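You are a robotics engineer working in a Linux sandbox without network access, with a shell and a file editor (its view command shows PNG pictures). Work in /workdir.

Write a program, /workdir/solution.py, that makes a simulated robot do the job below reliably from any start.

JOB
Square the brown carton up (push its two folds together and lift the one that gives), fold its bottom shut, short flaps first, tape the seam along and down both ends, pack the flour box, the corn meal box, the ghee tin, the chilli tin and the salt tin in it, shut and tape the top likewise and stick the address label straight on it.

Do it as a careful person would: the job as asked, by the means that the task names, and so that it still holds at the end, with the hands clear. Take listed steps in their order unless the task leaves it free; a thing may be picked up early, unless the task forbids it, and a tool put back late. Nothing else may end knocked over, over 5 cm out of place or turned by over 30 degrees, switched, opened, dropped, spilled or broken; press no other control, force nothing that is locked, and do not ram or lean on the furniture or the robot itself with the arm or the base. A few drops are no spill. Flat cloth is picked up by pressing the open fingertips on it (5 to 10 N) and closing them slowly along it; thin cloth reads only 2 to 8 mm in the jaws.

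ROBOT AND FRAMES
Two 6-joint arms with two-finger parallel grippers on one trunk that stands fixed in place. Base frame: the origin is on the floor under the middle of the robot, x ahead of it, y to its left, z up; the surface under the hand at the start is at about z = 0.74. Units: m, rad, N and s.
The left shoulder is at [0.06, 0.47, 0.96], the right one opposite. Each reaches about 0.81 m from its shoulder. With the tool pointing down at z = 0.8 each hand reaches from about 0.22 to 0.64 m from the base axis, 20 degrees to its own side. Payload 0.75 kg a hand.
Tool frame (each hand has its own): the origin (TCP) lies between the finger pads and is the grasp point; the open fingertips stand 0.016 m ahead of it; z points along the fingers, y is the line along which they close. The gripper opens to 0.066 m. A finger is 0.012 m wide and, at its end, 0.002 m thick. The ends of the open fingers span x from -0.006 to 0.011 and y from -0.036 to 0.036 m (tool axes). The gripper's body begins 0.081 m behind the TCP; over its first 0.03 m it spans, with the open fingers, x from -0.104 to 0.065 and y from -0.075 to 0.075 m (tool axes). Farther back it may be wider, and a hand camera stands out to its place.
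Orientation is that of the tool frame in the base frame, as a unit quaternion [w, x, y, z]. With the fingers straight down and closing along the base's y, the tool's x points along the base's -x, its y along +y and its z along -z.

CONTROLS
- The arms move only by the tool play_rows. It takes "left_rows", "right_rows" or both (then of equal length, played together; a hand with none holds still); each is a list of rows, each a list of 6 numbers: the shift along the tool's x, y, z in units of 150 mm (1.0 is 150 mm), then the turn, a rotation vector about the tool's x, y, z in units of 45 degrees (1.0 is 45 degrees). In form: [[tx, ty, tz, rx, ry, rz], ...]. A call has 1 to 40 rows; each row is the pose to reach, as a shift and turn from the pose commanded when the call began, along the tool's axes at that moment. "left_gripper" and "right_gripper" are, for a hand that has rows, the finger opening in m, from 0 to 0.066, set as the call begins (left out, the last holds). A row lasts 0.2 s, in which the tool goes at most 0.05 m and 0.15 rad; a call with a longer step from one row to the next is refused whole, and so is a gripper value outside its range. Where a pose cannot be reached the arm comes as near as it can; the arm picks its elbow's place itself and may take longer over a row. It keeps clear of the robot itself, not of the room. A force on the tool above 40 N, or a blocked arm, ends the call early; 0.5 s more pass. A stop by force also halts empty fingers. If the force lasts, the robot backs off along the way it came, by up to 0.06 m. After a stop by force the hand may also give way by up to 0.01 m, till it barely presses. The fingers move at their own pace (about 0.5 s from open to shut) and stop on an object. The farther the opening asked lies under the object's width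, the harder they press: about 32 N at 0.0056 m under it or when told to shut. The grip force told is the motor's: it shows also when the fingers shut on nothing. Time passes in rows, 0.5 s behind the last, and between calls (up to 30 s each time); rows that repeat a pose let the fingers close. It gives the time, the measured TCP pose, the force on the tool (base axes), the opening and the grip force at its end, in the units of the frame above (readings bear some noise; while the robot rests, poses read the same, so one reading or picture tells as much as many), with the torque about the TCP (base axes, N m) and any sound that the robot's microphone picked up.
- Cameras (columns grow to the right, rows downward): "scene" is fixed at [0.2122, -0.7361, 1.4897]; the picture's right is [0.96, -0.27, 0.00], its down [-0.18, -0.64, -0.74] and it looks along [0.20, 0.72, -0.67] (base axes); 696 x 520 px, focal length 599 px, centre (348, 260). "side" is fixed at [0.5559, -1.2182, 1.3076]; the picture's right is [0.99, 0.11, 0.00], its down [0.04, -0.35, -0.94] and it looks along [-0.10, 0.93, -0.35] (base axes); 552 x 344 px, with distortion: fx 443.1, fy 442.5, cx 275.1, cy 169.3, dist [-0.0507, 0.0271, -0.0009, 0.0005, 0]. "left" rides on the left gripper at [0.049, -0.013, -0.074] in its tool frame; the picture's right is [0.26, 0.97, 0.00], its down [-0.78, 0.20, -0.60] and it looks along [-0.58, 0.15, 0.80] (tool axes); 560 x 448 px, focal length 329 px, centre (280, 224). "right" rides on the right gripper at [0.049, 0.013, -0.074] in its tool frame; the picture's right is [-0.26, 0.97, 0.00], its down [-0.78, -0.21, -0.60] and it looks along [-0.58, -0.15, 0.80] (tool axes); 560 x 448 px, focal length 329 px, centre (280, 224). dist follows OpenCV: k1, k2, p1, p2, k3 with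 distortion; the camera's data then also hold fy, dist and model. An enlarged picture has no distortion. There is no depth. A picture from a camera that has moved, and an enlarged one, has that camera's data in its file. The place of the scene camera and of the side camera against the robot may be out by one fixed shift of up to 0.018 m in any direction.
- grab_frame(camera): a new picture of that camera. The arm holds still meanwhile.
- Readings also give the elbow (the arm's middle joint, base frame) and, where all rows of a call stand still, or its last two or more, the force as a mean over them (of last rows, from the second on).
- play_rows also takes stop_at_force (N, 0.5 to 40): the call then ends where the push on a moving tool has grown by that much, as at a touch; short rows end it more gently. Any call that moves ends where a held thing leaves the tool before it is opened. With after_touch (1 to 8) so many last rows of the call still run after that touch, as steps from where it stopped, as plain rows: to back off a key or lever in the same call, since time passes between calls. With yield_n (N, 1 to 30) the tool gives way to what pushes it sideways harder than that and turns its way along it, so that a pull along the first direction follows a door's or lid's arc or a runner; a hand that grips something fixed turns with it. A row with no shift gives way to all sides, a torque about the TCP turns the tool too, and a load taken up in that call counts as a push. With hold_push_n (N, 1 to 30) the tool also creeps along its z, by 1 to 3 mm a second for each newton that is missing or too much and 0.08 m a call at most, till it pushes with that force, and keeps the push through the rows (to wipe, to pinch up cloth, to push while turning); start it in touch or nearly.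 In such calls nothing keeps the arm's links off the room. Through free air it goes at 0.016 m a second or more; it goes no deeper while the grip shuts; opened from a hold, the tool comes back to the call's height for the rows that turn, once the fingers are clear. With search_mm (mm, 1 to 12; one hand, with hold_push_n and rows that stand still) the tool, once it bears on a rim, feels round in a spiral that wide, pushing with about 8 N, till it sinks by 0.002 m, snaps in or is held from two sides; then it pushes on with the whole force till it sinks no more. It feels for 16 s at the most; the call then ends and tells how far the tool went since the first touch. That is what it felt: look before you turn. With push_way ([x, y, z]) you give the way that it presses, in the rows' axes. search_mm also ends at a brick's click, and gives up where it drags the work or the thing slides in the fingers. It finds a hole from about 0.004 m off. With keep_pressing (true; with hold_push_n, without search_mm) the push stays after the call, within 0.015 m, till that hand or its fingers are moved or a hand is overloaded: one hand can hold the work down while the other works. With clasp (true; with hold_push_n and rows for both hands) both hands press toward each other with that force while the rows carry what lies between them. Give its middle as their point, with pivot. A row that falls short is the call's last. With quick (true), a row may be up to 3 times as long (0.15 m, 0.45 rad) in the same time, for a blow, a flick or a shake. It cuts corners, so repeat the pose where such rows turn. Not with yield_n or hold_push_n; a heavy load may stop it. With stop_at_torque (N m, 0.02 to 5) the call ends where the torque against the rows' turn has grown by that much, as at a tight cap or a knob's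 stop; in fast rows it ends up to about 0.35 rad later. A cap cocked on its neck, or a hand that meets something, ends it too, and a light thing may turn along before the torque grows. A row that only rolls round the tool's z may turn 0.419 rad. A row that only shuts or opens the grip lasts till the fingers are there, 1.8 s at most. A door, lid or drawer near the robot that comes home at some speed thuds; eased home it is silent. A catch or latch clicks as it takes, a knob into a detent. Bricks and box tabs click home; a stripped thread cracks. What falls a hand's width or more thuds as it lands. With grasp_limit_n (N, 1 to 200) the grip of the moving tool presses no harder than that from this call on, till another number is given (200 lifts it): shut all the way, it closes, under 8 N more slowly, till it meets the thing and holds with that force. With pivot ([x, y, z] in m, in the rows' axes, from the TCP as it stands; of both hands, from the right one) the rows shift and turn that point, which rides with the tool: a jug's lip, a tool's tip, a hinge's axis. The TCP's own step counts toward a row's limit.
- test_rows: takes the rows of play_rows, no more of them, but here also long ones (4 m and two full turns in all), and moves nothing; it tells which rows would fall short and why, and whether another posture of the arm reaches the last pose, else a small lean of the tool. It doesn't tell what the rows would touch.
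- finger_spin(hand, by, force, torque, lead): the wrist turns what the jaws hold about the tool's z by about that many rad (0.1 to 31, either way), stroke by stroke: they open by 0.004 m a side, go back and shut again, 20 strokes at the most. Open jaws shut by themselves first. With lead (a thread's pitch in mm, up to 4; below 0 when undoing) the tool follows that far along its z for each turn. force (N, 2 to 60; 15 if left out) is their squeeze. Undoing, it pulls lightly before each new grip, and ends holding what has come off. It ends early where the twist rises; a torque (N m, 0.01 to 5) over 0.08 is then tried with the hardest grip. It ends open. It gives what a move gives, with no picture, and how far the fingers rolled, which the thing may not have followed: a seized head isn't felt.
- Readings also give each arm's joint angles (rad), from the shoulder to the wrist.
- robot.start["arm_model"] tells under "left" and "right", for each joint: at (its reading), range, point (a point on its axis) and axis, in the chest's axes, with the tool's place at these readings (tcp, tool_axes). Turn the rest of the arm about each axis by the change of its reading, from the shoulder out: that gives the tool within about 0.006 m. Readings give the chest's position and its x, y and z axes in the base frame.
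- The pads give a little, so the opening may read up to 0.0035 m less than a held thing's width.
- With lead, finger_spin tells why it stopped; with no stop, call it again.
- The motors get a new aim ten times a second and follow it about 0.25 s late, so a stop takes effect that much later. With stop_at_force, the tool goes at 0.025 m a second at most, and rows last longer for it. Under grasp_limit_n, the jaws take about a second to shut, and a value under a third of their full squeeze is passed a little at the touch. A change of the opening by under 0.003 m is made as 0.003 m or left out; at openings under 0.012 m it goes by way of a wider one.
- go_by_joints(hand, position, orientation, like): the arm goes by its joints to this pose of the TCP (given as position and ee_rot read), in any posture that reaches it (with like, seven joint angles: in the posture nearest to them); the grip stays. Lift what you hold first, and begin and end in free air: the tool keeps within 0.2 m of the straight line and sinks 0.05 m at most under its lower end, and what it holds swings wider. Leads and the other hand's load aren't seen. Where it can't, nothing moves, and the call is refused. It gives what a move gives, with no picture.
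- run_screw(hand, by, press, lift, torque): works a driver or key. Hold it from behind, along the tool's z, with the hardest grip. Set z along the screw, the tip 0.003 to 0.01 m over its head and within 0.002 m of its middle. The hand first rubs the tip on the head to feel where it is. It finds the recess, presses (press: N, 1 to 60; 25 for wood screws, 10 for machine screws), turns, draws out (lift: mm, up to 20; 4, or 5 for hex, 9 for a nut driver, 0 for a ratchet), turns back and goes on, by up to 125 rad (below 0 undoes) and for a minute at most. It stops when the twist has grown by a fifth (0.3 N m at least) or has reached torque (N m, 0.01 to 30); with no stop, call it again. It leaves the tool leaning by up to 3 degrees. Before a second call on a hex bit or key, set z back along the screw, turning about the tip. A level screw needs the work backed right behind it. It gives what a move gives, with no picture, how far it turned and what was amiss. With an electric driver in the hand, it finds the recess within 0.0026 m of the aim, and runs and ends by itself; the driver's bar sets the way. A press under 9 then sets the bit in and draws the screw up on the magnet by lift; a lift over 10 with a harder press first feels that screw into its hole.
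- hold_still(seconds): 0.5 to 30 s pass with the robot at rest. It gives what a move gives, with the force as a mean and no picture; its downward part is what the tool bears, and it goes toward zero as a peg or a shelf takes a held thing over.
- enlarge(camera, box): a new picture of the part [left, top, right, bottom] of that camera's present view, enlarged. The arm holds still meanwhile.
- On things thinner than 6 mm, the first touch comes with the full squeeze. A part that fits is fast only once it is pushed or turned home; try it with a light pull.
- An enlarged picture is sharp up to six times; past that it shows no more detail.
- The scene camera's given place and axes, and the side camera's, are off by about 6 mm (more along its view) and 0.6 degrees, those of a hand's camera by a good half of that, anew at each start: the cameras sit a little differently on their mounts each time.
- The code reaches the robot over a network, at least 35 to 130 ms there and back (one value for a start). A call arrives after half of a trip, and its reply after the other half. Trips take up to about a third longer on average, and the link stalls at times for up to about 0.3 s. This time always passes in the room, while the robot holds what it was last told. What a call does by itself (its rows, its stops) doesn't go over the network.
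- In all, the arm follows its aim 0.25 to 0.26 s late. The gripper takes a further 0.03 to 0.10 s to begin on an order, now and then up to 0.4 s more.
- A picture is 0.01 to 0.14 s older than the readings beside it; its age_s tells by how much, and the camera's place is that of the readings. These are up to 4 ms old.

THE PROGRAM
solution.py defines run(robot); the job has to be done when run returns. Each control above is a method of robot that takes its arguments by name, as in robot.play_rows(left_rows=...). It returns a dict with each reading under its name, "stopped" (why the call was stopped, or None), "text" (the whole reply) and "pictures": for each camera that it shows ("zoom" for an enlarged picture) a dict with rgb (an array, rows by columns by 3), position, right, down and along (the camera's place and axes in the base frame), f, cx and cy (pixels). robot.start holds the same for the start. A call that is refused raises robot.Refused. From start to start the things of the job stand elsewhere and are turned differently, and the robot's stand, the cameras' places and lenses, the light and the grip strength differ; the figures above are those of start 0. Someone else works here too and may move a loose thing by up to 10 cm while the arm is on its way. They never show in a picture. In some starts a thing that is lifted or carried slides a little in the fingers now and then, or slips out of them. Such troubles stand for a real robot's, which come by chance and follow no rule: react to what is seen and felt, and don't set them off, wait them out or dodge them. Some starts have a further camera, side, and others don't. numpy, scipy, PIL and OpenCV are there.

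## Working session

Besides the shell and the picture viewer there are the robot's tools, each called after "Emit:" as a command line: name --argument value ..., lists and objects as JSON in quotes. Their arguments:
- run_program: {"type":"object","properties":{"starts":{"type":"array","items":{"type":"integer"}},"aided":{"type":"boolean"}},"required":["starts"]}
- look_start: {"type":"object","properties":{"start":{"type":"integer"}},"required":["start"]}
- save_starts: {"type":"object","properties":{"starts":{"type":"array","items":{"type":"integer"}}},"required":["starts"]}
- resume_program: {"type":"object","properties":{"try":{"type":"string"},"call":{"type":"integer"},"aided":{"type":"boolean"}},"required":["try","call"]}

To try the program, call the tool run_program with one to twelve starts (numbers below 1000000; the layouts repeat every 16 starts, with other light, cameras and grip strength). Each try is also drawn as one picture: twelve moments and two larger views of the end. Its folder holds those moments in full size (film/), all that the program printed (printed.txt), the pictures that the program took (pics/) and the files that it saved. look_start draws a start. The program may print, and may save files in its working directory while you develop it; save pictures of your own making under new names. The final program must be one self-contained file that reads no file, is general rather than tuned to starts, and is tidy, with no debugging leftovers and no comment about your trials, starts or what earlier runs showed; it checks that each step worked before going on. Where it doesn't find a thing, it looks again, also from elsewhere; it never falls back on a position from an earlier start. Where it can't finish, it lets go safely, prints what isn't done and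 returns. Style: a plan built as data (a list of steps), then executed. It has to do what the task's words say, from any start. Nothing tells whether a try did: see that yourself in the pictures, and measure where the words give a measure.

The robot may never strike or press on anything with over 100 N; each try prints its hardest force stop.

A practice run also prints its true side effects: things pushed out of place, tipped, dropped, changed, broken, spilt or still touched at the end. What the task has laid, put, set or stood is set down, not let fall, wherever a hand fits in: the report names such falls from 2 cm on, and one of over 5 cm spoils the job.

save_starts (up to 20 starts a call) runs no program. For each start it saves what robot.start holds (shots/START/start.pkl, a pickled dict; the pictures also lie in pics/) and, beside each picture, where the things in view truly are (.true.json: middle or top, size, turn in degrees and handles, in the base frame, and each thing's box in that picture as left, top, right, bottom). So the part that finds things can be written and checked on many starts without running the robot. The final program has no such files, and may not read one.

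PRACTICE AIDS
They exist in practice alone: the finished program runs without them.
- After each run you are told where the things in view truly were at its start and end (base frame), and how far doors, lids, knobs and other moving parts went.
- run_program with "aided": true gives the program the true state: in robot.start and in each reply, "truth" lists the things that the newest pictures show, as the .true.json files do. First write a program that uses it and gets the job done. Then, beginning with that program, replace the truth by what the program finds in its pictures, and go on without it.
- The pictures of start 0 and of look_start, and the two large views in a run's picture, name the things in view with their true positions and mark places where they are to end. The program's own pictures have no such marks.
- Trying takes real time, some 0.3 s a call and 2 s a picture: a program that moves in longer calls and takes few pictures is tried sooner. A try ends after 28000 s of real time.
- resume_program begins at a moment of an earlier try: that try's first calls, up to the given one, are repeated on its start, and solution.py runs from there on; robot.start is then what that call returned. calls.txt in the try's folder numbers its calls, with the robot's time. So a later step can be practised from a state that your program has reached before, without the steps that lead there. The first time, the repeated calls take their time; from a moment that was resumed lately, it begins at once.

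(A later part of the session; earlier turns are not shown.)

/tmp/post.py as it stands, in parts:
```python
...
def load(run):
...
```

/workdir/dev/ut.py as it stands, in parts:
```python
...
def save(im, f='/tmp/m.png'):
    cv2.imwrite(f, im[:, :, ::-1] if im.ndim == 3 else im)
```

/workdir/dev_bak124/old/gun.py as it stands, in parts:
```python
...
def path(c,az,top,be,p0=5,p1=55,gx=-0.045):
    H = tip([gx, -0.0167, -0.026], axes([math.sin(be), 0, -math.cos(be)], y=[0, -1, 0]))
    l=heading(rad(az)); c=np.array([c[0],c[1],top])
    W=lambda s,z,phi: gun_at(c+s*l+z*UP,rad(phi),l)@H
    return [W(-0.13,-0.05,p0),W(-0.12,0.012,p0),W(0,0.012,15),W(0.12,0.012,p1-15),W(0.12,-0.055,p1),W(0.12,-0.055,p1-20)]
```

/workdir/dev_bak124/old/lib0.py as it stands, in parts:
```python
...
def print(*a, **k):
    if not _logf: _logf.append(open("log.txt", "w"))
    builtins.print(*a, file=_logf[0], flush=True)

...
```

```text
truly, at the start (base frame, m): brown carton middle [0.461, 0.141, 0.742], turned -104.0 degrees; flour box middle [0.626, 0.404, 0.761], turned -100.0 degrees; brown carton inside top [0.417, 0.152, 0.818], turned -104.0 degrees; corn meal box middle [0.265, 0.304, 0.761], turned -10.0 degrees; ghee tin middle [0.525, 0.343, 0.761], turned 0.0 degrees; chilli tin middle [0.314, 0.462, 0.758], turned 159.0 degrees; salt tin middle [0.403, 0.332, 0.758], turned 148.0 degrees; address label middle [0.644, -0.371, 0.815], turned -96.0 degrees; brown carton back bottom flap middle [0.338, 0.017, 0.751], turned to 0.0 degrees (shut 90.0, open 0.0); brown carton right bottom flap middle [0.335, -0.013, 0.744], turned to -0.0 degrees (shut 90.0, open 0.0); brown carton back wall middle [0.424, -0.004, 0.751], turned to 178.0 degrees (shut 90.0, open 0.0); brown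 carton right wall middle [0.417, -0.034, 0.744], turned to 2.0 degrees (shut 90.0, open 0.0); brown carton front bottom flap middle [0.374, 0.163, 0.742], turned to 0.0 degrees (shut 90.0, open 0.0); brown carton left bottom flap middle [0.385, 0.191, 0.748], turned to 0.0 degrees (shut 90.0, open 0.0); brown carton left wall middle [0.468, 0.171, 0.748], turned to 2.0 degrees (shut 90.0, open 0.0); brown carton back top flap middle [0.511, -0.026, 0.751], turned to 0.0 degrees (shut 90.0, open 0.0)
truly, at the end (base frame, m): brown carton middle [0.327, -0.042, 0.792], turned 160.0 degrees; flour box middle [0.305, 0.053, 0.81], turned -20.0 degrees; brown carton inside top [0.354, 0.03, 0.748], turned 160.0 degrees; corn meal box middle [0.307, 0.052, 0.768], turned -20.0 degrees; ghee tin middle [0.391, -0.033, 0.768], turned -57.0 degrees; chilli tin middle [0.42, 0.039, 0.765], turned -178.0 degrees; address label middle [0.339, 0.004, 0.845], turned -112.0 degrees; red tape gun middle [0.417, -0.205, 0.769], turned 22.0 degrees; brown carton back top flap middle [0.363, 0.067, 0.843], turned to 90.3 degrees (shut 90.0, open 0.0); brown carton back wall middle [0.377, 0.103, 0.792], turned to 91.7 degrees (shut 90.0, open 0.0); brown carton right top flap middle [0.288, 0.055, 0.839], turned to 90.0 degrees (shut 90.0, open 0.0); brown carton right wall middle [0.252, 0.068, 0.792], turned to 88.3 degrees (shut 90.0, open 0.0); brown carton front top flap middle [0.341, -0.007, 0.843], turned to 90.3 degrees (shut 90.0, open 0.0); brown carton left top flap middle [0.416, 0.006, 0.839], turned to 90.0 degrees (shut 90.0, open 0.0); brown carton back bottom flap middle [0.363, 0.067, 0.742], turned to 90.0 degrees (shut 90.0, open 0.0); brown carton right bottom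 flap middle [0.288, 0.055, 0.745], turned to 89.7 degrees (shut 90.0, open 0.0)
truly, parts that move: brown carton back bottom flap turns from 90 (shut) to 0 (open) degrees: 0 at the start, -1.9 to 90.4 on the way, 90 at the end; brown carton right bottom flap turns from 90 (shut) to 0 (open) degrees: -0 at the start, -0 to 148.8 on the way, 89.7 at the end; brown carton back wall turns from 90 (shut) to 0 (open) degrees: 178 at the start, 45 to 178 on the way, 91.7 at the end; brown carton right wall turns from 90 (shut) to 0 (open) degrees: 2 at the start, 2 to 135 on the way, 88.3 at the end; brown carton front bottom flap turns from 90 (shut) to 0 (open) degrees: 0 at the start, 0 to 90.4 on the way, 90 at the end; brown carton left bottom flap turns from 90 (shut) to 0 (open) degrees: 0 at the start, 0 to 149.8 on the way, 89.7 at the end; brown carton left wall turns from 90 (shut) to 0 (open) degrees: 2 at the start, 2 to 97.5 on the way, 88.3 at the end; brown carton back top flap turns from 90 (shut) to 0 (open) degrees: 0 at the start, -105.9 to 90.3 on the way, 90.3 at the end

start 119: the program ran to its end; ended at 1401 s after 685 calls; force stops 0; side effects: none; picture: runs/126_start119/film.png
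truly, at the start (base frame, m): brown carton middle [0.419, 0.132, 0.742], turned -109.0 degrees; flour box middle [0.393, 0.371, 0.761], turned 1.0 degrees; brown carton inside top [0.377, 0.146, 0.818], turned -109.0 degrees; corn meal box middle [0.541, 0.351, 0.761], turned -175.0 degrees; ghee tin middle [0.291, 0.328, 0.761], turned 85.0 degrees; chilli tin middle [0.242, 0.409, 0.758], turned -69.0 degrees; salt tin middle [0.341, 0.53, 0.758], turned 84.0 degrees; address label middle [0.422, -0.469, 0.815], turned -67.0 degrees; brown carton back bottom flap middle [0.286, 0.019, 0.751], turned to 0.0 degrees (shut 90.0, open 0.0); brown carton right bottom flap middle [0.28, -0.01, 0.744], turned to -0.0 degrees (shut 90.0, open 0.0); brown carton back wall middle [0.37, -0.01, 0.751], turned to 178.0 degrees (shut 90.0, open 0.0); brown carton right wall middle [0.36, -0.039, 0.744], turned to 2.0 degrees (shut 90.0, open 0.0); brown carton front bottom flap middle [0.335, 0.161, 0.742], turned to 0.0 degrees (shut 90.0, open 0.0); brown carton left bottom flap middle [0.349, 0.188, 0.748], turned to 0.0 degrees (shut 90.0, open 0.0); brown carton back top flap middle [0.454, -0.039, 0.751], turned to 0.0 degrees (shut 90.0, open 0.0); brown carton right top flap middle [0.44, -0.066, 0.744], turned to -0.0 degrees (shut 90.0, open 0.0)
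truly, at the end (base frame, m): brown carton middle [0.339, -0.044, 0.792], turned 160.0 degrees; flour box middle [0.318, 0.052, 0.768], turned 160.0 degrees; brown carton inside top [0.365, 0.029, 0.748], turned 160.0 degrees; corn meal box middle [0.314, 0.053, 0.81], turned -20.0 degrees; chilli tin middle [0.429, 0.039, 0.765], turned -42.0 degrees; address label middle [0.352, 0.002, 0.845], turned -110.0 degrees; red tape gun middle [0.39, -0.269, 0.769], turned 5.0 degrees; label feeder middle [0.446, -0.458, 0.777], turned -67.0 degrees; brown carton back top flap middle [0.375, 0.066, 0.843], turned to 90.3 degrees (shut 90.0, open 0.0); brown carton back wall middle [0.388, 0.102, 0.792], turned to 91.7 degrees (shut 90.0, open 0.0); brown carton right top flap middle [0.299, 0.054, 0.839], turned to 89.9 degrees (shut 90.0, open 0.0); brown carton right wall middle [0.263, 0.066, 0.792], turned to 88.3 degrees (shut 90.0, open 0.0); brown carton front top flap middle [0.352, -0.008, 0.843], turned to 90.3 degrees (shut 90.0, open 0.0); brown carton left top flap middle [0.428, 0.005, 0.839], turned to 90.0 degrees (shut 90.0, open 0.0); brown carton back bottom flap middle [0.375, 0.066, 0.742], turned to 90.0 degrees (shut 90.0, open 0.0); brown carton right bottom flap middle [0.299, 0.054, 0.745], turned to 89.7 degrees (shut 90.0, open 0.0)
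truly, parts that move: brown carton back bottom flap turns from 90 (shut) to 0 (open) degrees: 0 at the start, -2.1 to 90.4 on the way, 90 at the end; brown carton right bottom flap turns from 90 (shut) to 0 (open) degrees: -0 at the start, -0 to 148.6 on the way, 89.7 at the end; brown carton back wall turns from 90 (shut) to 0 (open) degrees: 178 at the start, 45 to 178 on the way, 91.7 at the end; brown carton right wall turns from 90 (shut) to 0 (open) degrees: 2 at the start, 2 to 135 on the way, 88.3 at the end; brown carton front bottom flap turns from 90 (shut) to 0 (open) degrees: 0 at the start, 0 to 90.4 on the way, 90 at the end; brown carton left bottom flap turns from 90 (shut) to 0 (open) degrees: 0 at the start, 0 to 149 on the way, 89.7 at the end; brown carton back top flap turns from 90 (shut) to 0 (open) degrees: 0 at the start, -102.8 to 90.3 on the way, 90.3 at the end; brown carton right top flap turns from 90 (shut) to 0 (open) degrees: -0 at the start, -103.1 to 95.4 on the way, 89.9 at the end

start 120: the program ran to its end; ended at 1328 s after 675 calls; force stops 0; side effects: none; picture: runs/126_start120/film.png
truly, at the start (base frame, m): brown carton middle [0.438, 0.176, 0.742], turned -90.0 degrees; flour box middle [0.456, 0.448, 0.761], turned -35.0 degrees; brown carton inside top [0.394, 0.176, 0.818], turned -90.0 degrees; corn meal box middle [0.575, 0.519, 0.761], turned 24.0 degrees; ghee tin middle [0.298, 0.356, 0.761], turned -72.0 degrees; chilli tin middle [0.446, 0.635, 0.758], turned -171.0 degrees; salt tin middle [0.28, 0.47, 0.758], turned 159.0 degrees; address label middle [0.438, -0.37, 0.815], turned -64.0 degrees; brown carton back bottom flap middle [0.35, 0.026, 0.751], turned to 0.0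 degrees (shut 90.0, open 0.0); brown carton back wall middle [0.439, 0.026, 0.751], turned to 178.0 degrees (shut 90.0, open 0.0); brown carton right wall middle [0.439, -0.004, 0.744], turned to 2.0 degrees (shut 90.0, open 0.0); brown carton front bottom flap middle [0.349, 0.176, 0.742], turned to 0.0 degrees (shut 90.0, open 0.0); brown carton left bottom flap middle [0.353, 0.206, 0.748], turned to 0.0 degrees (shut 90.0, open 0.0); brown carton left wall middle [0.438, 0.206, 0.748], turned to 2.0 degrees (shut 90.0, open 0.0); brown carton back top flap middle [0.527, 0.026, 0.751], turned to 0.0 degrees (shut 90.0, open 0.0); brown carton right top flap middle [0.524, -0.004, 0.744], turned to -0.0 degrees (shut 90.0, open 0.0)
truly, at the end (base frame, m): brown carton middle [0.347, -0.049, 0.792], turned 160.0 degrees; flour box middle [0.324, 0.045, 0.768], turned -21.0 degrees; brown carton inside top [0.373, 0.023, 0.748], turned 160.0 degrees; corn meal box middle [0.324, 0.043, 0.81], turned 160.0 degrees; ghee tin middle [0.41, -0.034, 0.768], turned -108.0 degrees; chilli tin middle [0.44, 0.033, 0.765], turned 172.0 degrees; salt tin middle [0.386, 0.02, 0.764], turned 135.0 degrees; address label middle [0.356, -0.004, 0.845], turned -111.0 degrees; label feeder middle [0.461, -0.359, 0.777], turned -64.0 degrees; brown carton back top flap middle [0.382, 0.061, 0.843], turned to 90.3 degrees (shut 90.0, open 0.0); brown carton back wall middle [0.396, 0.097, 0.792], turned to 91.9 degrees (shut 90.0, open 0.0); brown carton right top flap middle [0.307, 0.049, 0.839], turned to 90.0 degrees (shut 90.0, open 0.0); brown carton right wall middle [0.271, 0.061, 0.792], turned to 88.1 degrees (shut 90.0, open 0.0); red tape gun middle [0.511, -0.185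, 0.769], turned 0.0 degrees; brown carton front top flap middle [0.36, -0.013, 0.843], turned to 90.3 degrees (shut 90.0, open 0.0); brown carton left top flap middle [0.435, -0.001, 0.839], turned to 90.0 degrees (shut 90.0, open 0.0)
truly, parts that move: brown carton back bottom flap turns from 90 (shut) to 0 (open) degrees: 0 at the start, -1.7 to 90.4 on the way, 90 at the end; brown carton back wall turns from 90 (shut) to 0 (open) degrees: 178 at the start, 45 to 178 on the way, 91.9 at the end; brown carton right wall turns from 90 (shut) to 0 (open) degrees: 2 at the start, 2 to 135 on the way, 88.1 at the end; brown carton front bottom flap turns from 90 (shut) to 0 (open) degrees: 0 at the start, 0 to 90.4 on the way, 90 at the end; brown carton left bottom flap turns from 90 (shut) to 0 (open) degrees: 0 at the start, 0 to 149.4 on the way, 89.7 at the end; brown carton left wall turns from 90 (shut) to 0 (open) degrees: 2 at the start, 2 to 96.2 on the way, 88.1 at the end; brown carton back top flap turns from 90 (shut) to 0 (open) degrees: 0 at the start, -109.2 to 90.3 on the way, 90.3 at the end; brown carton right top flap turns from 90 (shut) to 0 (open) degrees: -0 at the start, -104.5 to 95.8 on the way, 90 at the end

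start 121: the program ran to its end; ended at 1395 s after 697 calls; force stops 0; side effects: none; picture: runs/126_start121/film.png
truly, at the start (base frame, m): brown carton middle [0.423, 0.102, 0.742], turned -94.0 degrees; flour box middle [0.608, 0.311, 0.761], turned -37.0 degrees; brown carton inside top [0.378, 0.105, 0.818], turned -94.0 degrees; corn meal box middle [0.54, 0.492, 0.761], turned 10.0 degrees; ghee tin middle [0.369, 0.281, 0.761], turned -147.0 degrees; chilli tin middle [0.481, 0.382, 0.758], turned -93.0 degrees; salt tin middle [0.345, 0.384, 0.758], turned -31.0 degrees; address label middle [0.62, -0.43, 0.815], turned -112.0 degrees; brown carton back bottom flap middle [0.325, -0.042, 0.751], turned to 0.0 degrees (shut 90.0, open 0.0); brown carton right bottom flap middle [0.327, -0.072, 0.744], turned to -0.0 degrees (shut 90.0, open 0.0); brown carton front bottom flap middle [0.334, 0.108, 0.742], turned to 0.0 degrees (shut 90.0, open 0.0); brown carton back wall middle [0.414, -0.047, 0.751], turned to 178.0 degrees (shut 90.0, open 0.0); brown carton left bottom flap middle [0.34, 0.138, 0.748], turned to 0.0 degrees (shut 90.0, open 0.0); brown carton right wall middle [0.412, -0.077, 0.744], turned to 2.0 degrees (shut 90.0, open 0.0); brown carton left wall middle [0.425, 0.133, 0.748], turned to 2.0 degrees (shut 90.0, open 0.0); brown carton left top flap middle [0.51, 0.127, 0.748], turned to 0.0 degrees (shut 90.0, open 0.0)
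truly, at the end (base frame, m): brown carton middle [0.335, -0.04, 0.792], turned 159.0 degrees; flour box middle [0.312, 0.057, 0.81], turned -20.0 degrees; brown carton inside top [0.362, 0.032, 0.748], turned 159.0 degrees; corn meal box middle [0.314, 0.053, 0.768], turned 161.0 degrees; ghee tin middle [0.401, -0.033, 0.768], turned 145.0 degrees; chilli tin middle [0.428, 0.043, 0.765], turned -62.0 degrees; salt tin middle [0.378, 0.03, 0.764], turned -33.0 degrees; address label middle [0.348, -0.001, 0.845], turned -113.0 degrees; brown carton back top flap middle [0.371, 0.07, 0.843], turned to 90.3 degrees (shut 90.0, open 0.0); brown carton back wall middle [0.384, 0.105, 0.792], turned to 92.2 degrees (shut 90.0, open 0.0); brown carton right top flap middle [0.296, 0.058, 0.839], turned to 90.0 degrees (shut 90.0, open 0.0); red tape gun middle [0.491, -0.232, 0.769], turned 17.0 degrees; brown carton right wall middle [0.26, 0.07, 0.792], turned to 87.8 degrees (shut 90.0, open 0.0); brown carton front top flap middle [0.348, -0.004, 0.843], turned to 90.3 degrees (shut 90.0, open 0.0); brown carton left top flap middle [0.423, 0.007, 0.839], turned to 90.0 degrees (shut 90.0, open 0.0); brown carton back bottom flap middle [0.371, 0.07, 0.742], turned to 90.0 degrees (shut 90.0, open 0.0)
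truly, parts that move: brown carton back bottom flap turns from 90 (shut) to 0 (open) degrees: 0 at the start, -2.1 to 90.4 on the way, 90 at the end; brown carton right bottom flap turns from 90 (shut) to 0 (open) degrees: -0 at the start, -0 to 148.7 on the way, 89.7 at the end; brown carton front bottom flap turns from 90 (shut) to 0 (open) degrees: 0 at the start, 0 to 90.4 on the way, 90 at the end; brown carton back wall turns from 90 (shut) to 0 (open) degrees: 178 at the start, 45 to 178 on the way, 92.2 at the end; brown carton left bottom flap turns from 90 (shut) to 0 (open) degrees: 0 at the start, 0 to 148.9 on the way, 89.7 at the end; brown carton right wall turns from 90 (shut) to 0 (open) degrees: 2 at the start, 2 to 135 on the way, 87.8 at the end; brown carton left wall turns from 90 (shut) to 0 (open) degrees: 2 at the start, 2 to 98 on the way, 87.8 at the end; brown carton left top flap turns from 90 (shut) to 0 (open) degrees: 0 at the start, -104.2 to 129.9 on the way, 90 at the end

start 122: the program ran to its end; ended at 1490 s after 736 calls; force stops 0; side effects: none; picture: runs/126_start122/film.png
truly, at the start (base frame, m): brown carton middle [0.387, 0.111, 0.742], turned -110.0 degrees; flour box middle [0.315, 0.455, 0.761], turned -58.0 degrees; brown carton inside top [0.345, 0.127, 0.818], turned -110.0 degrees; corn meal box middle [0.451, 0.34, 0.761], turned -175.0 degrees; ghee tin middle [0.34, 0.303, 0.761], turned -114.0 degrees; chilli tin middle [0.228, 0.221, 0.758], turned -87.0 degrees; salt tin middle [0.568, 0.326, 0.758], turned -19.0 degrees; address label middle [0.539, -0.428, 0.815], turned -80.0 degrees; brown carton back wall middle [0.334, -0.029, 0.751], turned to 178.0 degrees (shut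 90.0, open 0.0); brown carton right wall middle [0.324, -0.058, 0.744], turned to 2.0 degrees (shut 90.0, open 0.0); brown carton back top flap middle [0.418, -0.06, 0.751], turned to 0.0 degrees (shut 90.0, open 0.0); brown carton back bottom flap middle [0.251, 0.002, 0.751], turned to 0.0 degrees (shut 90.0, open 0.0); brown carton right top flap middle [0.403, -0.087, 0.744], turned to -0.0 degrees (shut 90.0, open 0.0); brown carton right bottom flap middle [0.244, -0.028, 0.744], turned to -0.0 degrees (shut 90.0, open 0.0); brown carton left wall middle [0.397, 0.139, 0.748], turned to 2.0 degrees (shut 90.0, open 0.0); brown carton front top flap middle [0.47, 0.08, 0.742], turned to 0.0 degrees (shut 90.0, open 0.0)
truly, at the end (base frame, m): brown carton middle [0.309, -0.055, 0.792], turned 151.0 degrees; flour box middle [0.303, 0.041, 0.768], turned -29.0 degrees; brown carton inside top [0.346, 0.012, 0.748], turned 151.0 degrees; corn meal box middle [0.3, 0.044, 0.81], turned -29.0 degrees; ghee tin middle [0.372, -0.054, 0.768], turned 169.0 degrees; chilli tin middle [0.411, 0.012, 0.765], turned -70.0 degrees; salt tin middle [0.363, 0.01, 0.764], turned -35.0 degrees; address label middle [0.33, -0.01, 0.845], turned -119.0 degrees; red tape gun middle [0.471, -0.267, 0.769], turned -1.0 degrees; brown carton back top flap middle [0.36, 0.049, 0.843], turned to 90.2 degrees (shut 90.0, open 0.0); brown carton right top flap middle [0.285, 0.048, 0.839], turned to 89.9 degrees (shut 90.0, open 0.0); brown carton back wall middle [0.379, 0.082, 0.792], turned to 92.4 degrees (shut 90.0, open 0.0); brown carton front top flap middle [0.328, -0.022, 0.843], turned to 90.2 degrees (shut 90.0, open 0.0); label feeder middle [0.565, -0.423, 0.777],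 turned -80.0 degrees; brown carton right wall middle [0.251, 0.066, 0.792], turned to 87.6 degrees (shut 90.0, open 0.0); brown carton left top flap middle [0.403, -0.021, 0.839], turned to 89.9 degrees (shut 90.0, open 0.0)
truly, parts that move: brown carton back wall turns from 90 (shut) to 0 (open) degrees: 178 at the start, 45 to 178 on the way, 92.4 at the end; brown carton right wall turns from 90 (shut) to 0 (open) degrees: 2 at the start, 2 to 135 on the way, 87.6 at the end; brown carton back top flap turns from 90 (shut) to 0 (open) degrees: 0 at the start, -102.3 to 90.3 on the way, 90.2 at the end; brown carton back bottom flap turns from 90 (shut) to 0 (open) degrees: 0 at the start, -2.1 to 90.4 on the way, 90 at the end; brown carton right top flap turns from 90 (shut) to 0 (open) degrees: -0 at the start, -101.2 to 95.4 on the way, 89.9 at the end; brown carton right bottom flap turns from 90 (shut) to 0 (open) degrees: -0 at the start, -0 to 149.1 on the way, 89.7 at the end; brown carton left wall turns from 90 (shut) to 0 (open) degrees: 2 at the start, 2 to 97.1 on the way, 87.6 at the end; brown carton front top flap turns from 90 (shut) to 0 (open) degrees: 0 at the start, -105.2 to 90.3 on the way, 90.2 at the end

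start 123: the program ran to its end; ended at 1430 s after 685 calls; force stops 0; side effects: none; picture: runs/126_start123/film.png
truly, at the start (base frame, m): brown carton middle [0.469, 0.183, 0.742], turned -81.0 degrees; flour box middle [0.587, 0.405, 0.761], turned 154.0 degrees; brown carton inside top [0.425, 0.177, 0.818], turned -81.0 degrees; corn meal box middle [0.614, 0.587, 0.761], turned 156.0 degrees; ghee tin middle [0.444, 0.489, 0.761], turned -97.0 degrees; chilli tin middle [0.46, 0.574, 0.758], turned 103.0 degrees; salt tin middle [0.392, 0.374, 0.758], turned 94.0 degrees; address label middle [0.637, -0.327, 0.815], turned -85.0 degrees; brown carton back bottom flap middle [0.404, 0.022, 0.751], turned to 0.0 degrees (shut 90.0, open 0.0); brown carton right bottom flap middle [0.412, -0.007, 0.744], turned to -0.0 degrees (shut 90.0, open 0.0); brown carton back wall middle [0.492, 0.035, 0.751], turned to 178.0 degrees (shut 90.0, open 0.0); brown carton right wall middle [0.496, 0.005, 0.744], turned to 2.0 degrees (shut 90.0, open 0.0); brown carton front bottom flap middle [0.382, 0.17, 0.742], turned to 0.0 degrees (shut 90.0, open 0.0); brown carton left bottom flap middle [0.381, 0.2, 0.748], turned to 0.0 degrees (shut 90.0, open 0.0); brown carton back top flap middle [0.58, 0.049, 0.751], turned to 0.0 degrees (shut 90.0, open 0.0); brown carton right top flap middle [0.58, 0.018, 0.744], turned to -0.0 degrees (shut 90.0, open 0.0)
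truly, at the end (base frame, m): brown carton middle [0.35, -0.032, 0.792], turned 165.0 degrees; flour box middle [0.319, 0.06, 0.768], turned 166.0 degrees; brown carton inside top [0.37, 0.042, 0.748], turned 165.0 degrees; corn meal box middle [0.314, 0.059, 0.81], turned -15.0 degrees; ghee tin middle [0.406, -0.011, 0.768], turned -156.0 degrees; chilli tin middle [0.433, 0.057, 0.765], turned 113.0 degrees; salt tin middle [0.383, 0.041, 0.764], turned 93.0 degrees; address label middle [0.361, 0.011, 0.845], turned -105.0 degrees; brown carton back top flap middle [0.374, 0.081, 0.843], turned to 90.2 degrees (shut 90.0, open 0.0); brown carton back wall middle [0.384, 0.117, 0.792], turned to 92.4 degrees (shut 90.0, open 0.0); brown carton right top flap middle [0.301, 0.062, 0.839], turned to 89.9 degrees (shut 90.0, open 0.0); brown carton right wall middle [0.263, 0.07, 0.792], turned to 87.6 degrees (shut 90.0, open 0.0); brown carton left top flap middle [0.433, 0.023, 0.839], turned to 89.9 degrees (shut 90.0, open 0.0); brown carton front top flap middle [0.36, 0.004, 0.843], turned to 90.2 degrees (shut 90.0, open 0.0); brown carton back bottom flap middle [0.374, 0.081, 0.742], turned to 90.0 degrees (shut 90.0, open 0.0); brown carton right bottom flap middle [0.301, 0.062, 0.745], turned to 89.7 degrees (shut 90.0, open 0.0)
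truly, parts that move: brown carton back bottom flap turns from 90 (shut) to 0 (open) degrees: 0 at the start, -1.9 to 90.4 on the way, 90 at the end; brown carton right bottom flap turns from 90 (shut) to 0 (open) degrees: -0 at the start, -0 to 149.1 on the way, 89.7 at the end; brown carton back wall turns from 90 (shut) to 0 (open) degrees: 178 at the start, 45 to 178 on the way, 92.4 at the end; brown carton right wall turns from 90 (shut) to 0 (open) degrees: 2 at the start, 2 to 135 on the way, 87.6 at the end; brown carton front bottom flap turns from 90 (shut) to 0 (open) degrees: 0 at the start, 0 to 90.4 on the way, 90 at the end; brown carton left bottom flap turns from 90 (shut) to 0 (open) degrees: 0 at the start, 0 to 149.4 on the way, 89.7 at the end; brown carton back top flap turns from 90 (shut) to 0 (open) degrees: 0 at the start, -105.9 to 90.3 on the way, 90.2 at the end; brown carton right top flap turns from 90 (shut) to 0 (open) degrees: -0 at the start, -104.7 to 95.5 on the way, 89.9 at the end
```

```bash
cd /workdir; cmp solution.py dev/final_v2.py && echo same; for d in runs/126_*; do echo "$d printed: $(wc -c < $d/printed.txt) bytes; $(ls $d/pics/*.png | wc -l) pics; $(ls $d/film | wc -l) film"; done; ls runs/126_start115 runs/126_start115/film; ls runs/126_start115/pics | grep png | tr '\n' ' '
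```

```text
same
runs/126_start112 printed: 0 bytes; 108 pics; 12 film
runs/126_start113 printed: 0 bytes; 112 pics; 12 film
runs/126_start114 printed: 0 bytes; 108 pics; 12 film
runs/126_start115 printed: 0 bytes; 102 pics; 12 film
runs/126_start116 printed: 0 bytes; 117 pics; 12 film
runs/126_start117 printed: 0 bytes; 110 pics; 12 film
runs/126_start118 printed: 0 bytes; 117 pics; 12 film
runs/126_start119 printed: 0 bytes; 109 pics; 12 film
runs/126_start120 printed: 0 bytes; 109 pics; 12 film
runs/126_start121 printed: 0 bytes; 114 pics; 12 film
runs/126_start122 printed: 0 bytes; 120 pics; 12 film
runs/126_start123 printed: 0 bytes; 107 pics; 12 film
runs/126_start115:
calls.txt
film
film.png
pics
printed.txt
solution.py

runs/126_start115/film:
00_0s.png
01_58s.png
02_106s.png
03_155s.png
04_230s.png
05_330s.png
06_412s.png
07_572s.png
08_782s.png
09_967s.png
10_1130s.png
11_1317s.png
000_left.png 000_right.png 000_scene.png 000_side.png 006_left.png 010_right.png 014_left.png 016_left.png 018_left.png 021_left.png 023_left.png 025_left.png 028_left.png 032_right.png 034_right.png 036_right.png 040_right.png 042_right.png 044_right.png 047_right.png 051_left.png 053_left.png 055_left.png 058_left.png 063_right.png 065_right.png 080_left.png 082_right.png 106_left.png 108_right.png 127_left.png 130_right.png 161_left.png 163_right.png 176_left.png 178_right.png 200_left.png 202_right.png 204_right.png 209_right.png 215_left.png 224_left.png 226_left.png 246_left.png 280_left.png 284_right.png 299_left.png 303_right.png 320_left.png 322_right.png 341_left.png 343_right.png 364_left.png 366_right.png 368_right.png 370_left.png 374_left.png 379_right.png 381_right.png 388_left.png 390_left.png 394_left.png 399_right.png 401_right.png 408_left.png 410_left.png 413_left.png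 419_right.png 421_right.png 428_left.png 430_left.png 433_left.png 438_right.png 441_right.png 448_left.png 450_left.png 453_left.png 458_right.png 460_right.png 467_left.png 469_left.png 472_right.png 499_left.png 501_right.png 554_left.png 556_right.png 568_left.png 570_right.png 572_right.png 577_right.png 583_left.png 591_left.png 593_left.png 613_left.png 646_left.png 650_right.png 664_left.png 666_right.png 669_right.png 671_right.png 702_left.png 704_right.png 
```

View /workdir/runs/126_start119/film.png

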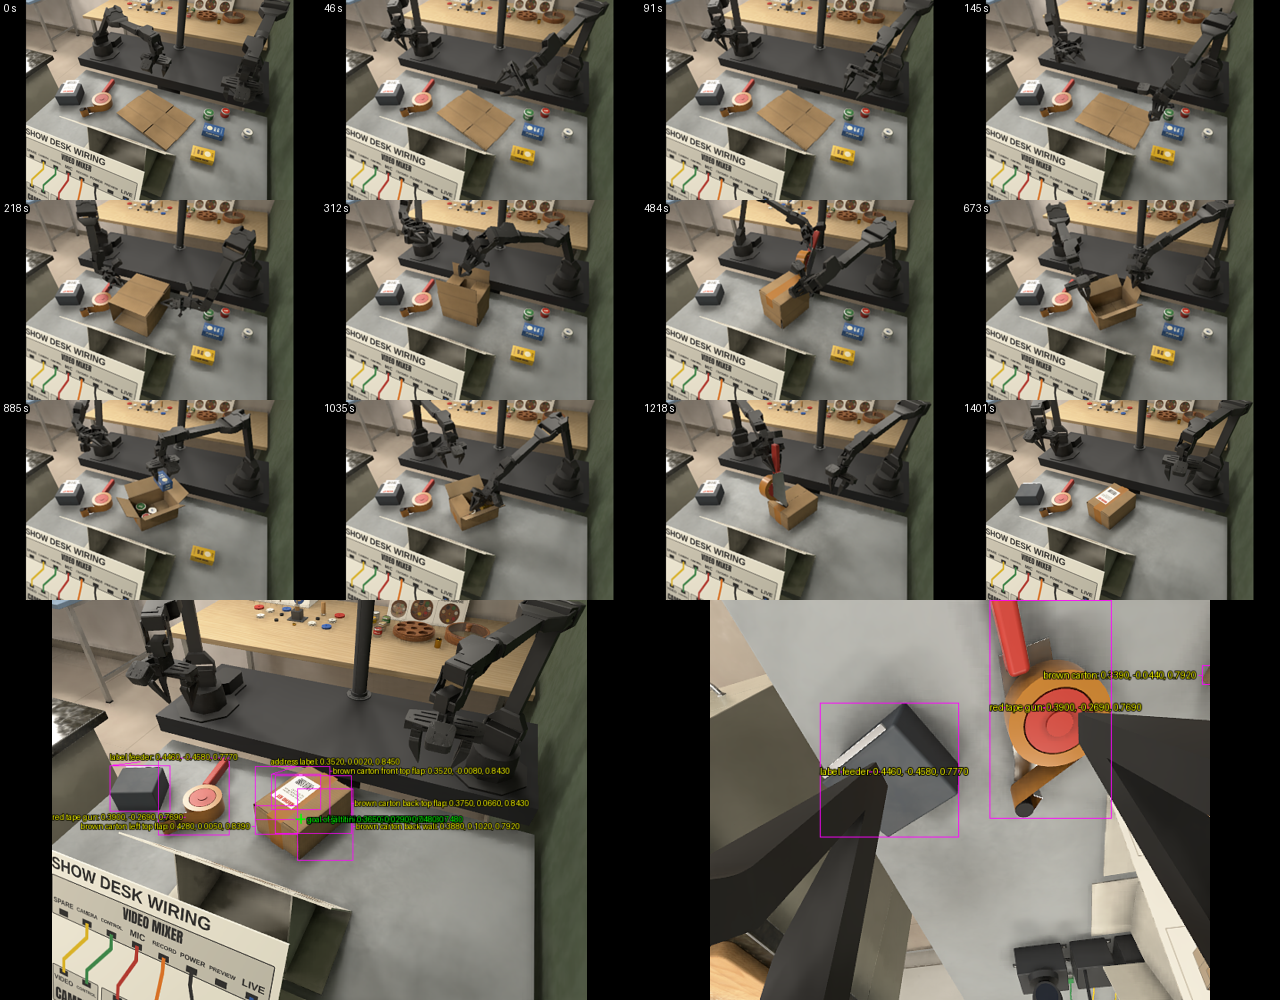

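```bash
cd /workdir; mkdir -p check; cat > dev/endsheet.py <<'E'
import glob, json, sys, numpy as np
from PIL import Image, ImageDraw
ends = {112:(.356,.033,159),113:(.376,.028,159),114:(.353,.045,166),115:(.37,.029,160),116:(.355,.032,160),117:(.368,.028,160),118:(.354,.03,160),119:(.365,.029,160),120:(.373,.023,160),121:(.362,.032,159),122:(.346,.012,151),123:(.37,.042,165)}
def crop(f, p, r=0.15, size=(320,256)):
    c = json.load(open(f[:-4]+'.json')); d = np.array(p)-c['position']; z = d@c['along']
    u = c['cx']+c['f']*(d@c['right'])/z, c['cy']+c['f']*(d@c['down'])/z; k = c['f']*r/z
    return Image.open(f).convert('RGB').crop([int(v) for v in (u[0]-k*1.25,u[1]-k,u[0]+k*1.25,u[1]+k)]).resize(size, Image.LANCZOS)
if __name__ == '__main__':
    sheet = Image.new('RGB',(320*6,256*4))
    for i,(s,(x,y,a)) in enumerate(ends.items()):
        P = sorted(glob.glob(f'runs/126_start{s}/pics/*.png'))
        for j,f in enumerate(P[-2:]):
            im = crop(f,(x,y,0.80),0.13); ImageDraw.Draw(im).text((4,4),f'{s} {f.split("/")[-1]}',fill='yellow')
            sheet.paste(im,((i%3)*640+320*j,(i//3)*256))
    sheet.save('check/end126.png')
    sheet = Image.new('RGB',(400*4,300*3))
    for i,s in enumerate(ends):
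        im = Image.open(sorted(glob.glob(f'runs/126_start{s}/film/*.png'))[-1]).convert('RGB')
        if i==0: print(im.size)
        im = im.resize((400,300),Image.LANCZOS); ImageDraw.Draw(im).text((4,4),str(s),fill='yellow'); sheet.paste(im,((i%4)*400,(i//4)*300))
    sheet.save('check/scene126.png')
E
python3 dev/endsheet.py
```

```text
(640, 400)
```

View /workdir/check/end126.png

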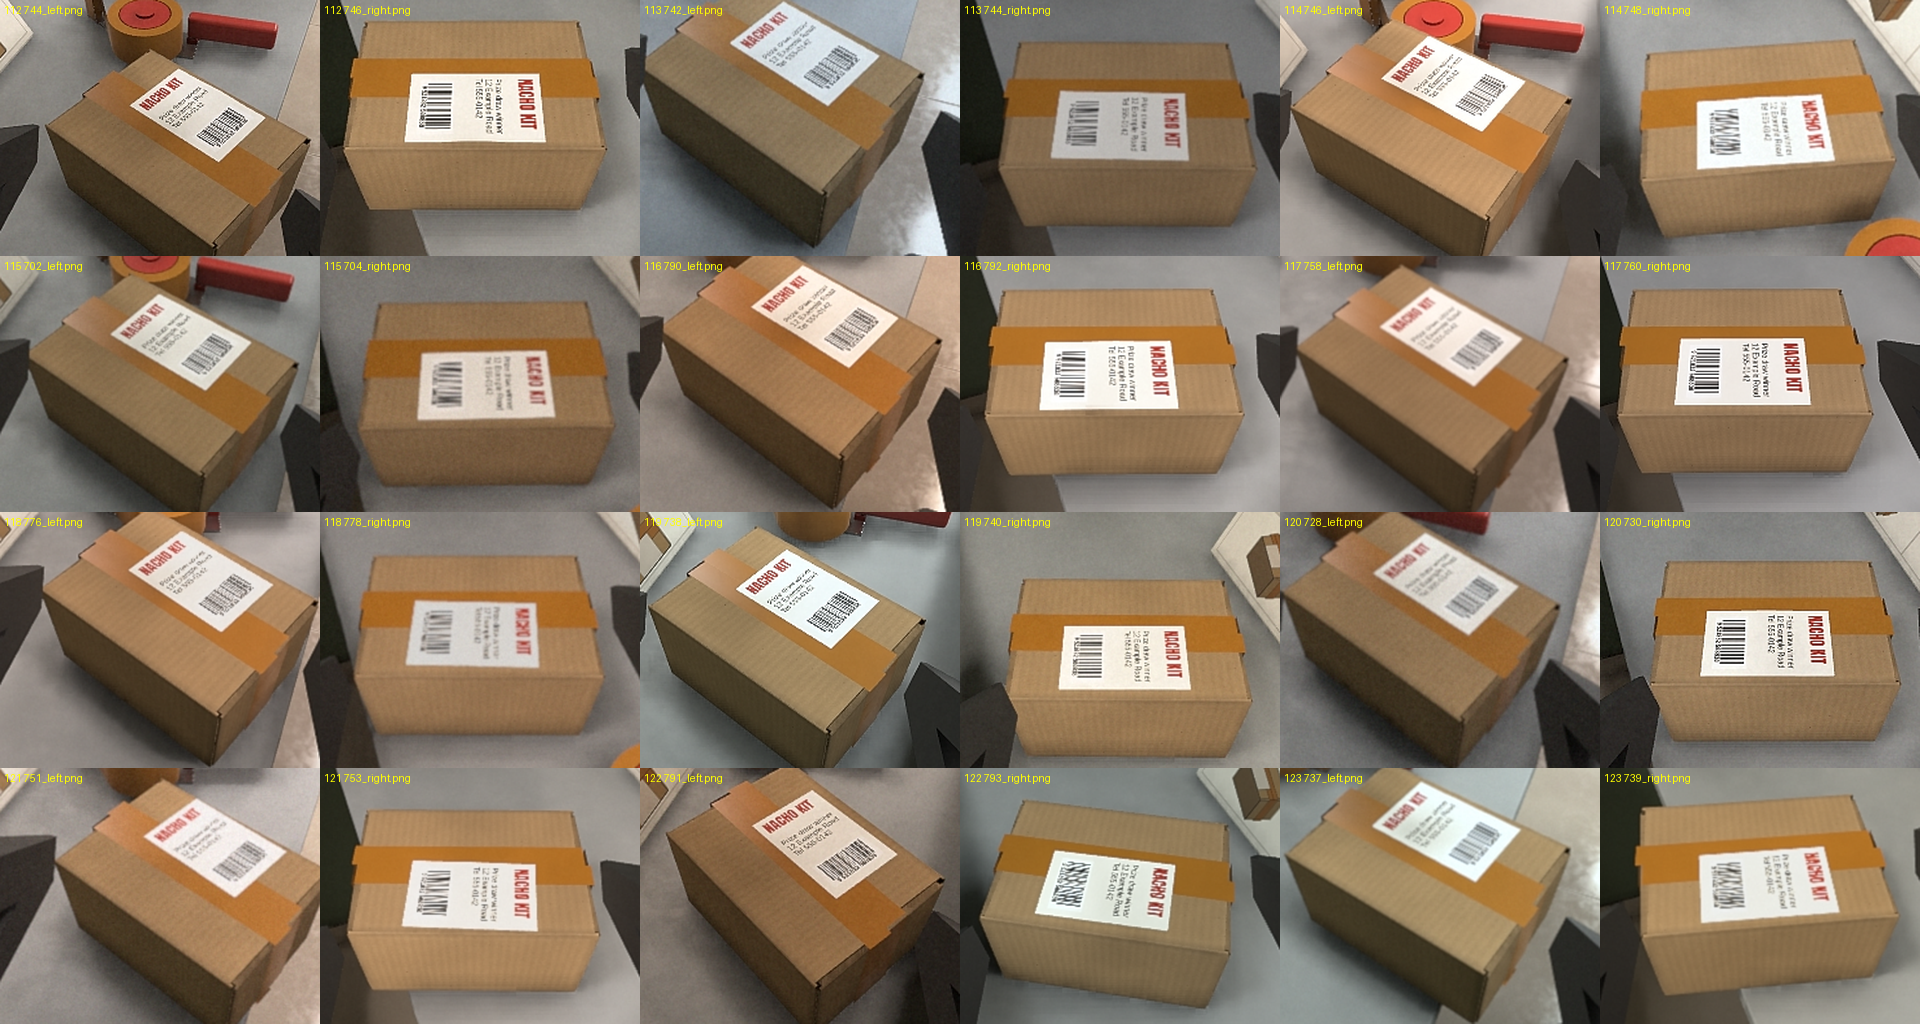

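View /workdir/check/scene126.png

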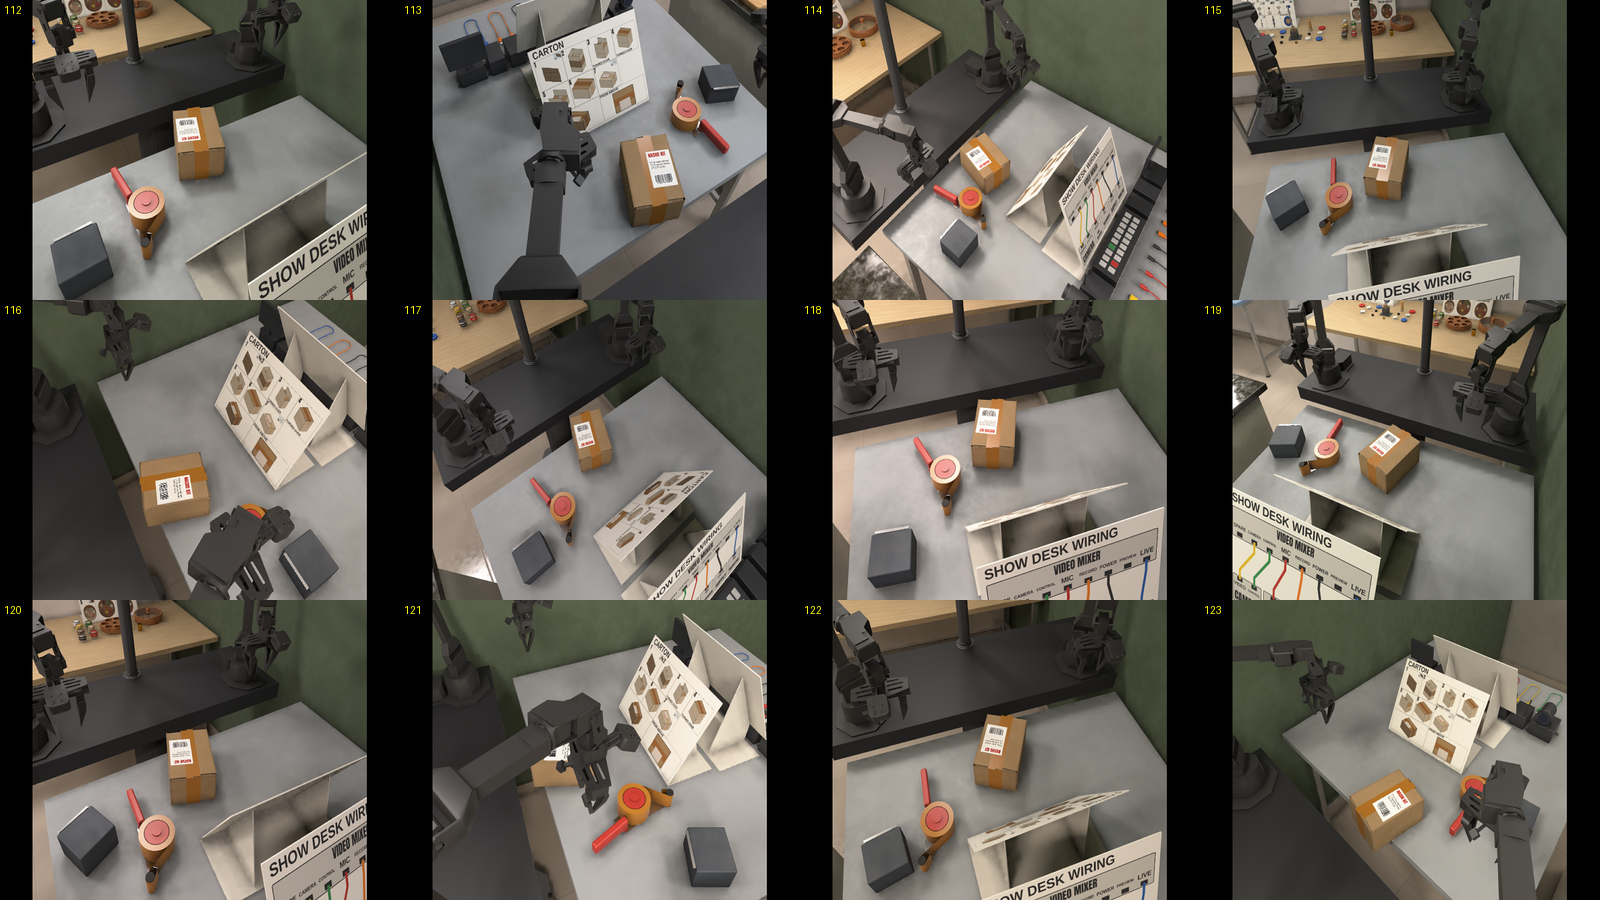

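```bash
cd /workdir; cat > dev/midsheet.py <<'E'
import glob, json, sys, numpy as np
sys.path.insert(0,'dev')
from endsheet import crop, ends
from PIL import Image, ImageDraw
A = Image.new('RGB',(320*6,256*4)); B = Image.new('RGB',(320*6,256*4))
for i,(s,(x,y,a)) in enumerate(ends.items()):
    P = [f for f in sorted(glob.glob(f'runs/126_start{s}/pics/*.png')) if '/000_' not in f]
    calls = [l.split() for l in open(f'runs/126_start{s}/calls.txt')]
    seq, k, holds = '', 0, []
    for c in calls:
        if c[-1]=='grab_frame' or 'grab_frame' in c: seq += P[k].split('_')[-1][0].upper(); k += 1
        elif 'hold_still' in c: seq += '|'; holds.append(k)
    print(s, k==len(P), seq)
    # after bottom tape: the first LR pair that follows a run of line-up pictures
    flat = seq.replace('|','')
    j = flat.index('LLLL', holds[2]); j = flat.index('LR', j)
    for n,f in enumerate((P[j],P[j+3])):
        im = crop(f,(0.39,0.0,0.85),0.19); ImageDraw.Draw(im).text((4,4),f'{s} {f.split("/")[-1]}',fill='yellow'); A.paste(im,((i%3)*640+320*n,(i//3)*256))
    for n,f in enumerate(P[holds[3]-2:holds[3]]):
        im = crop(f,(x+0.01,y,0.80),0.15); ImageDraw.Draw(im).text((4,4),f'{s} {f.split("/")[-1]}',fill='yellow'); B.paste(im,((i%3)*640+320*n,(i//3)*256))
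A.save('check/bottom126.png'); B.save('check/packed126.png')
E
python3 dev/midsheet.py
```

```text
112 True LRLLLLLLLRRRRRRRLLLLRRLLLLLRLR|LRLR|LRLR|LRRRLLLLLRLRLRLRLRRLLRRLLLRRLLLRRLLLRRLLLRRLLR|LR|LRLRRRLLLLLRLRRRLR
113 True LRLLLLLLLRRRRRRRLLLLLLLRR|LRLR|LRLR|LRRRLLLLLRLRLRLRLRRLLRRLLLRRLLLRRLLLLLLLRRLLLLLLLLRRLLR|LR|LRLRRRLLLLLRLRRRLR
114 True LRLLLLLLLRRRRRRRLLLLRRLR|LRLR|LRLR|LRRRLLLLLRLRLRLRLRRLLRRLLLLLRRLLLRRLLLRRLLLRRLLR|LR|LRLRRRLLLLLRLRLRLRRRLR
115 True LRLLLLLLLRRRRRRRLLLLRRLR|LRLR|LRLR|LRRRLLLLLRLRLRLRLRRLLRRLLLRRLLLRRLLLRRLLLRRLLR|LR|LRLRRRLLLLLRLRRRLR
116 True LRLLLLLLLRRRRRRRLLLLRRLLLLLRLR|LRLR|LRLR|LRRRLLLLLRLRLRLRLRRLLLLRRLLLRRLLLRRLLLLRRLLLRRLLR|LR|LRLRRRRRLLLLLRLRLRLRRRLR
117 True LRLLLLLLLRRRRRRRLLLLRRLLLLLRLR|LRLR|LRLR|LRRRLLLLLRLRLRLRLRRLLRRLLLRRLLLRRLLLLLRRLLLRRLLR|LR|LRLRRRLLLLLRLRRRLR
118 True LRLLLLLLLRRRRRRRLLLLRRRRRRRRLLLLLRLRLR|LRLR|LRLR|LRRRLLLLLRLRLRLRLRRLLRRLLLRRLLLRRLLLLRRLLLRRLLR|LR|LRLRRRLLLLLRLRRRLR
119 True LRLLLLLLLRRRRRRRLLLLRRLR|LRLR|LRLR|LRRRLLLLLRLRLRLRLRRLLLLRRLLLLLRRLLLRRLLLRRLLLLLLRRLLR|LR|LRLRRRLLLLLRLRRRLR
120 True LRLLLLLLLRRRRRRRLLLLRRLR|LRLR|LRLR|LRRRLLLLLRLRLRLRLRRLLRRLLLRRLLLRRLLLLRRLLLLLLLLLRRLLR|LR|LRLRRRLLLLLRLRRRLR
121 True LRLLLLLLLRRRRRRRLLLLRRLLLLLRLR|LRLR|LRLR|LRRRLLLLLRLRLRLRLRRLLRRLLLRRLLLRRLLLLLLLLLRRLLLRRLLR|LR|LRLRRRLLLLLRLRRRLR
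122 True LRLLLLLLLRRRRRRRLLLLRRRRRRRLLLLLRLR|LRLR|LRLR|LRRRLLLLLRLRLRLRLRRLLRRLLLRRLLLRRLLLRRLLLLLLRRLLR|LR|LRLRRRLLLLLRLRLRLRRRLR
123 True LRLLLLLLLRRRRRRRLLLLRRLR|LRLR|LRLR|LRRRLLLLLRLRLRLRLRRLLRRLLLRRLLLRRLLLRRLLLLRRLLR|LR|LRLRRRLLLLLRLRLRLRRRLR
```

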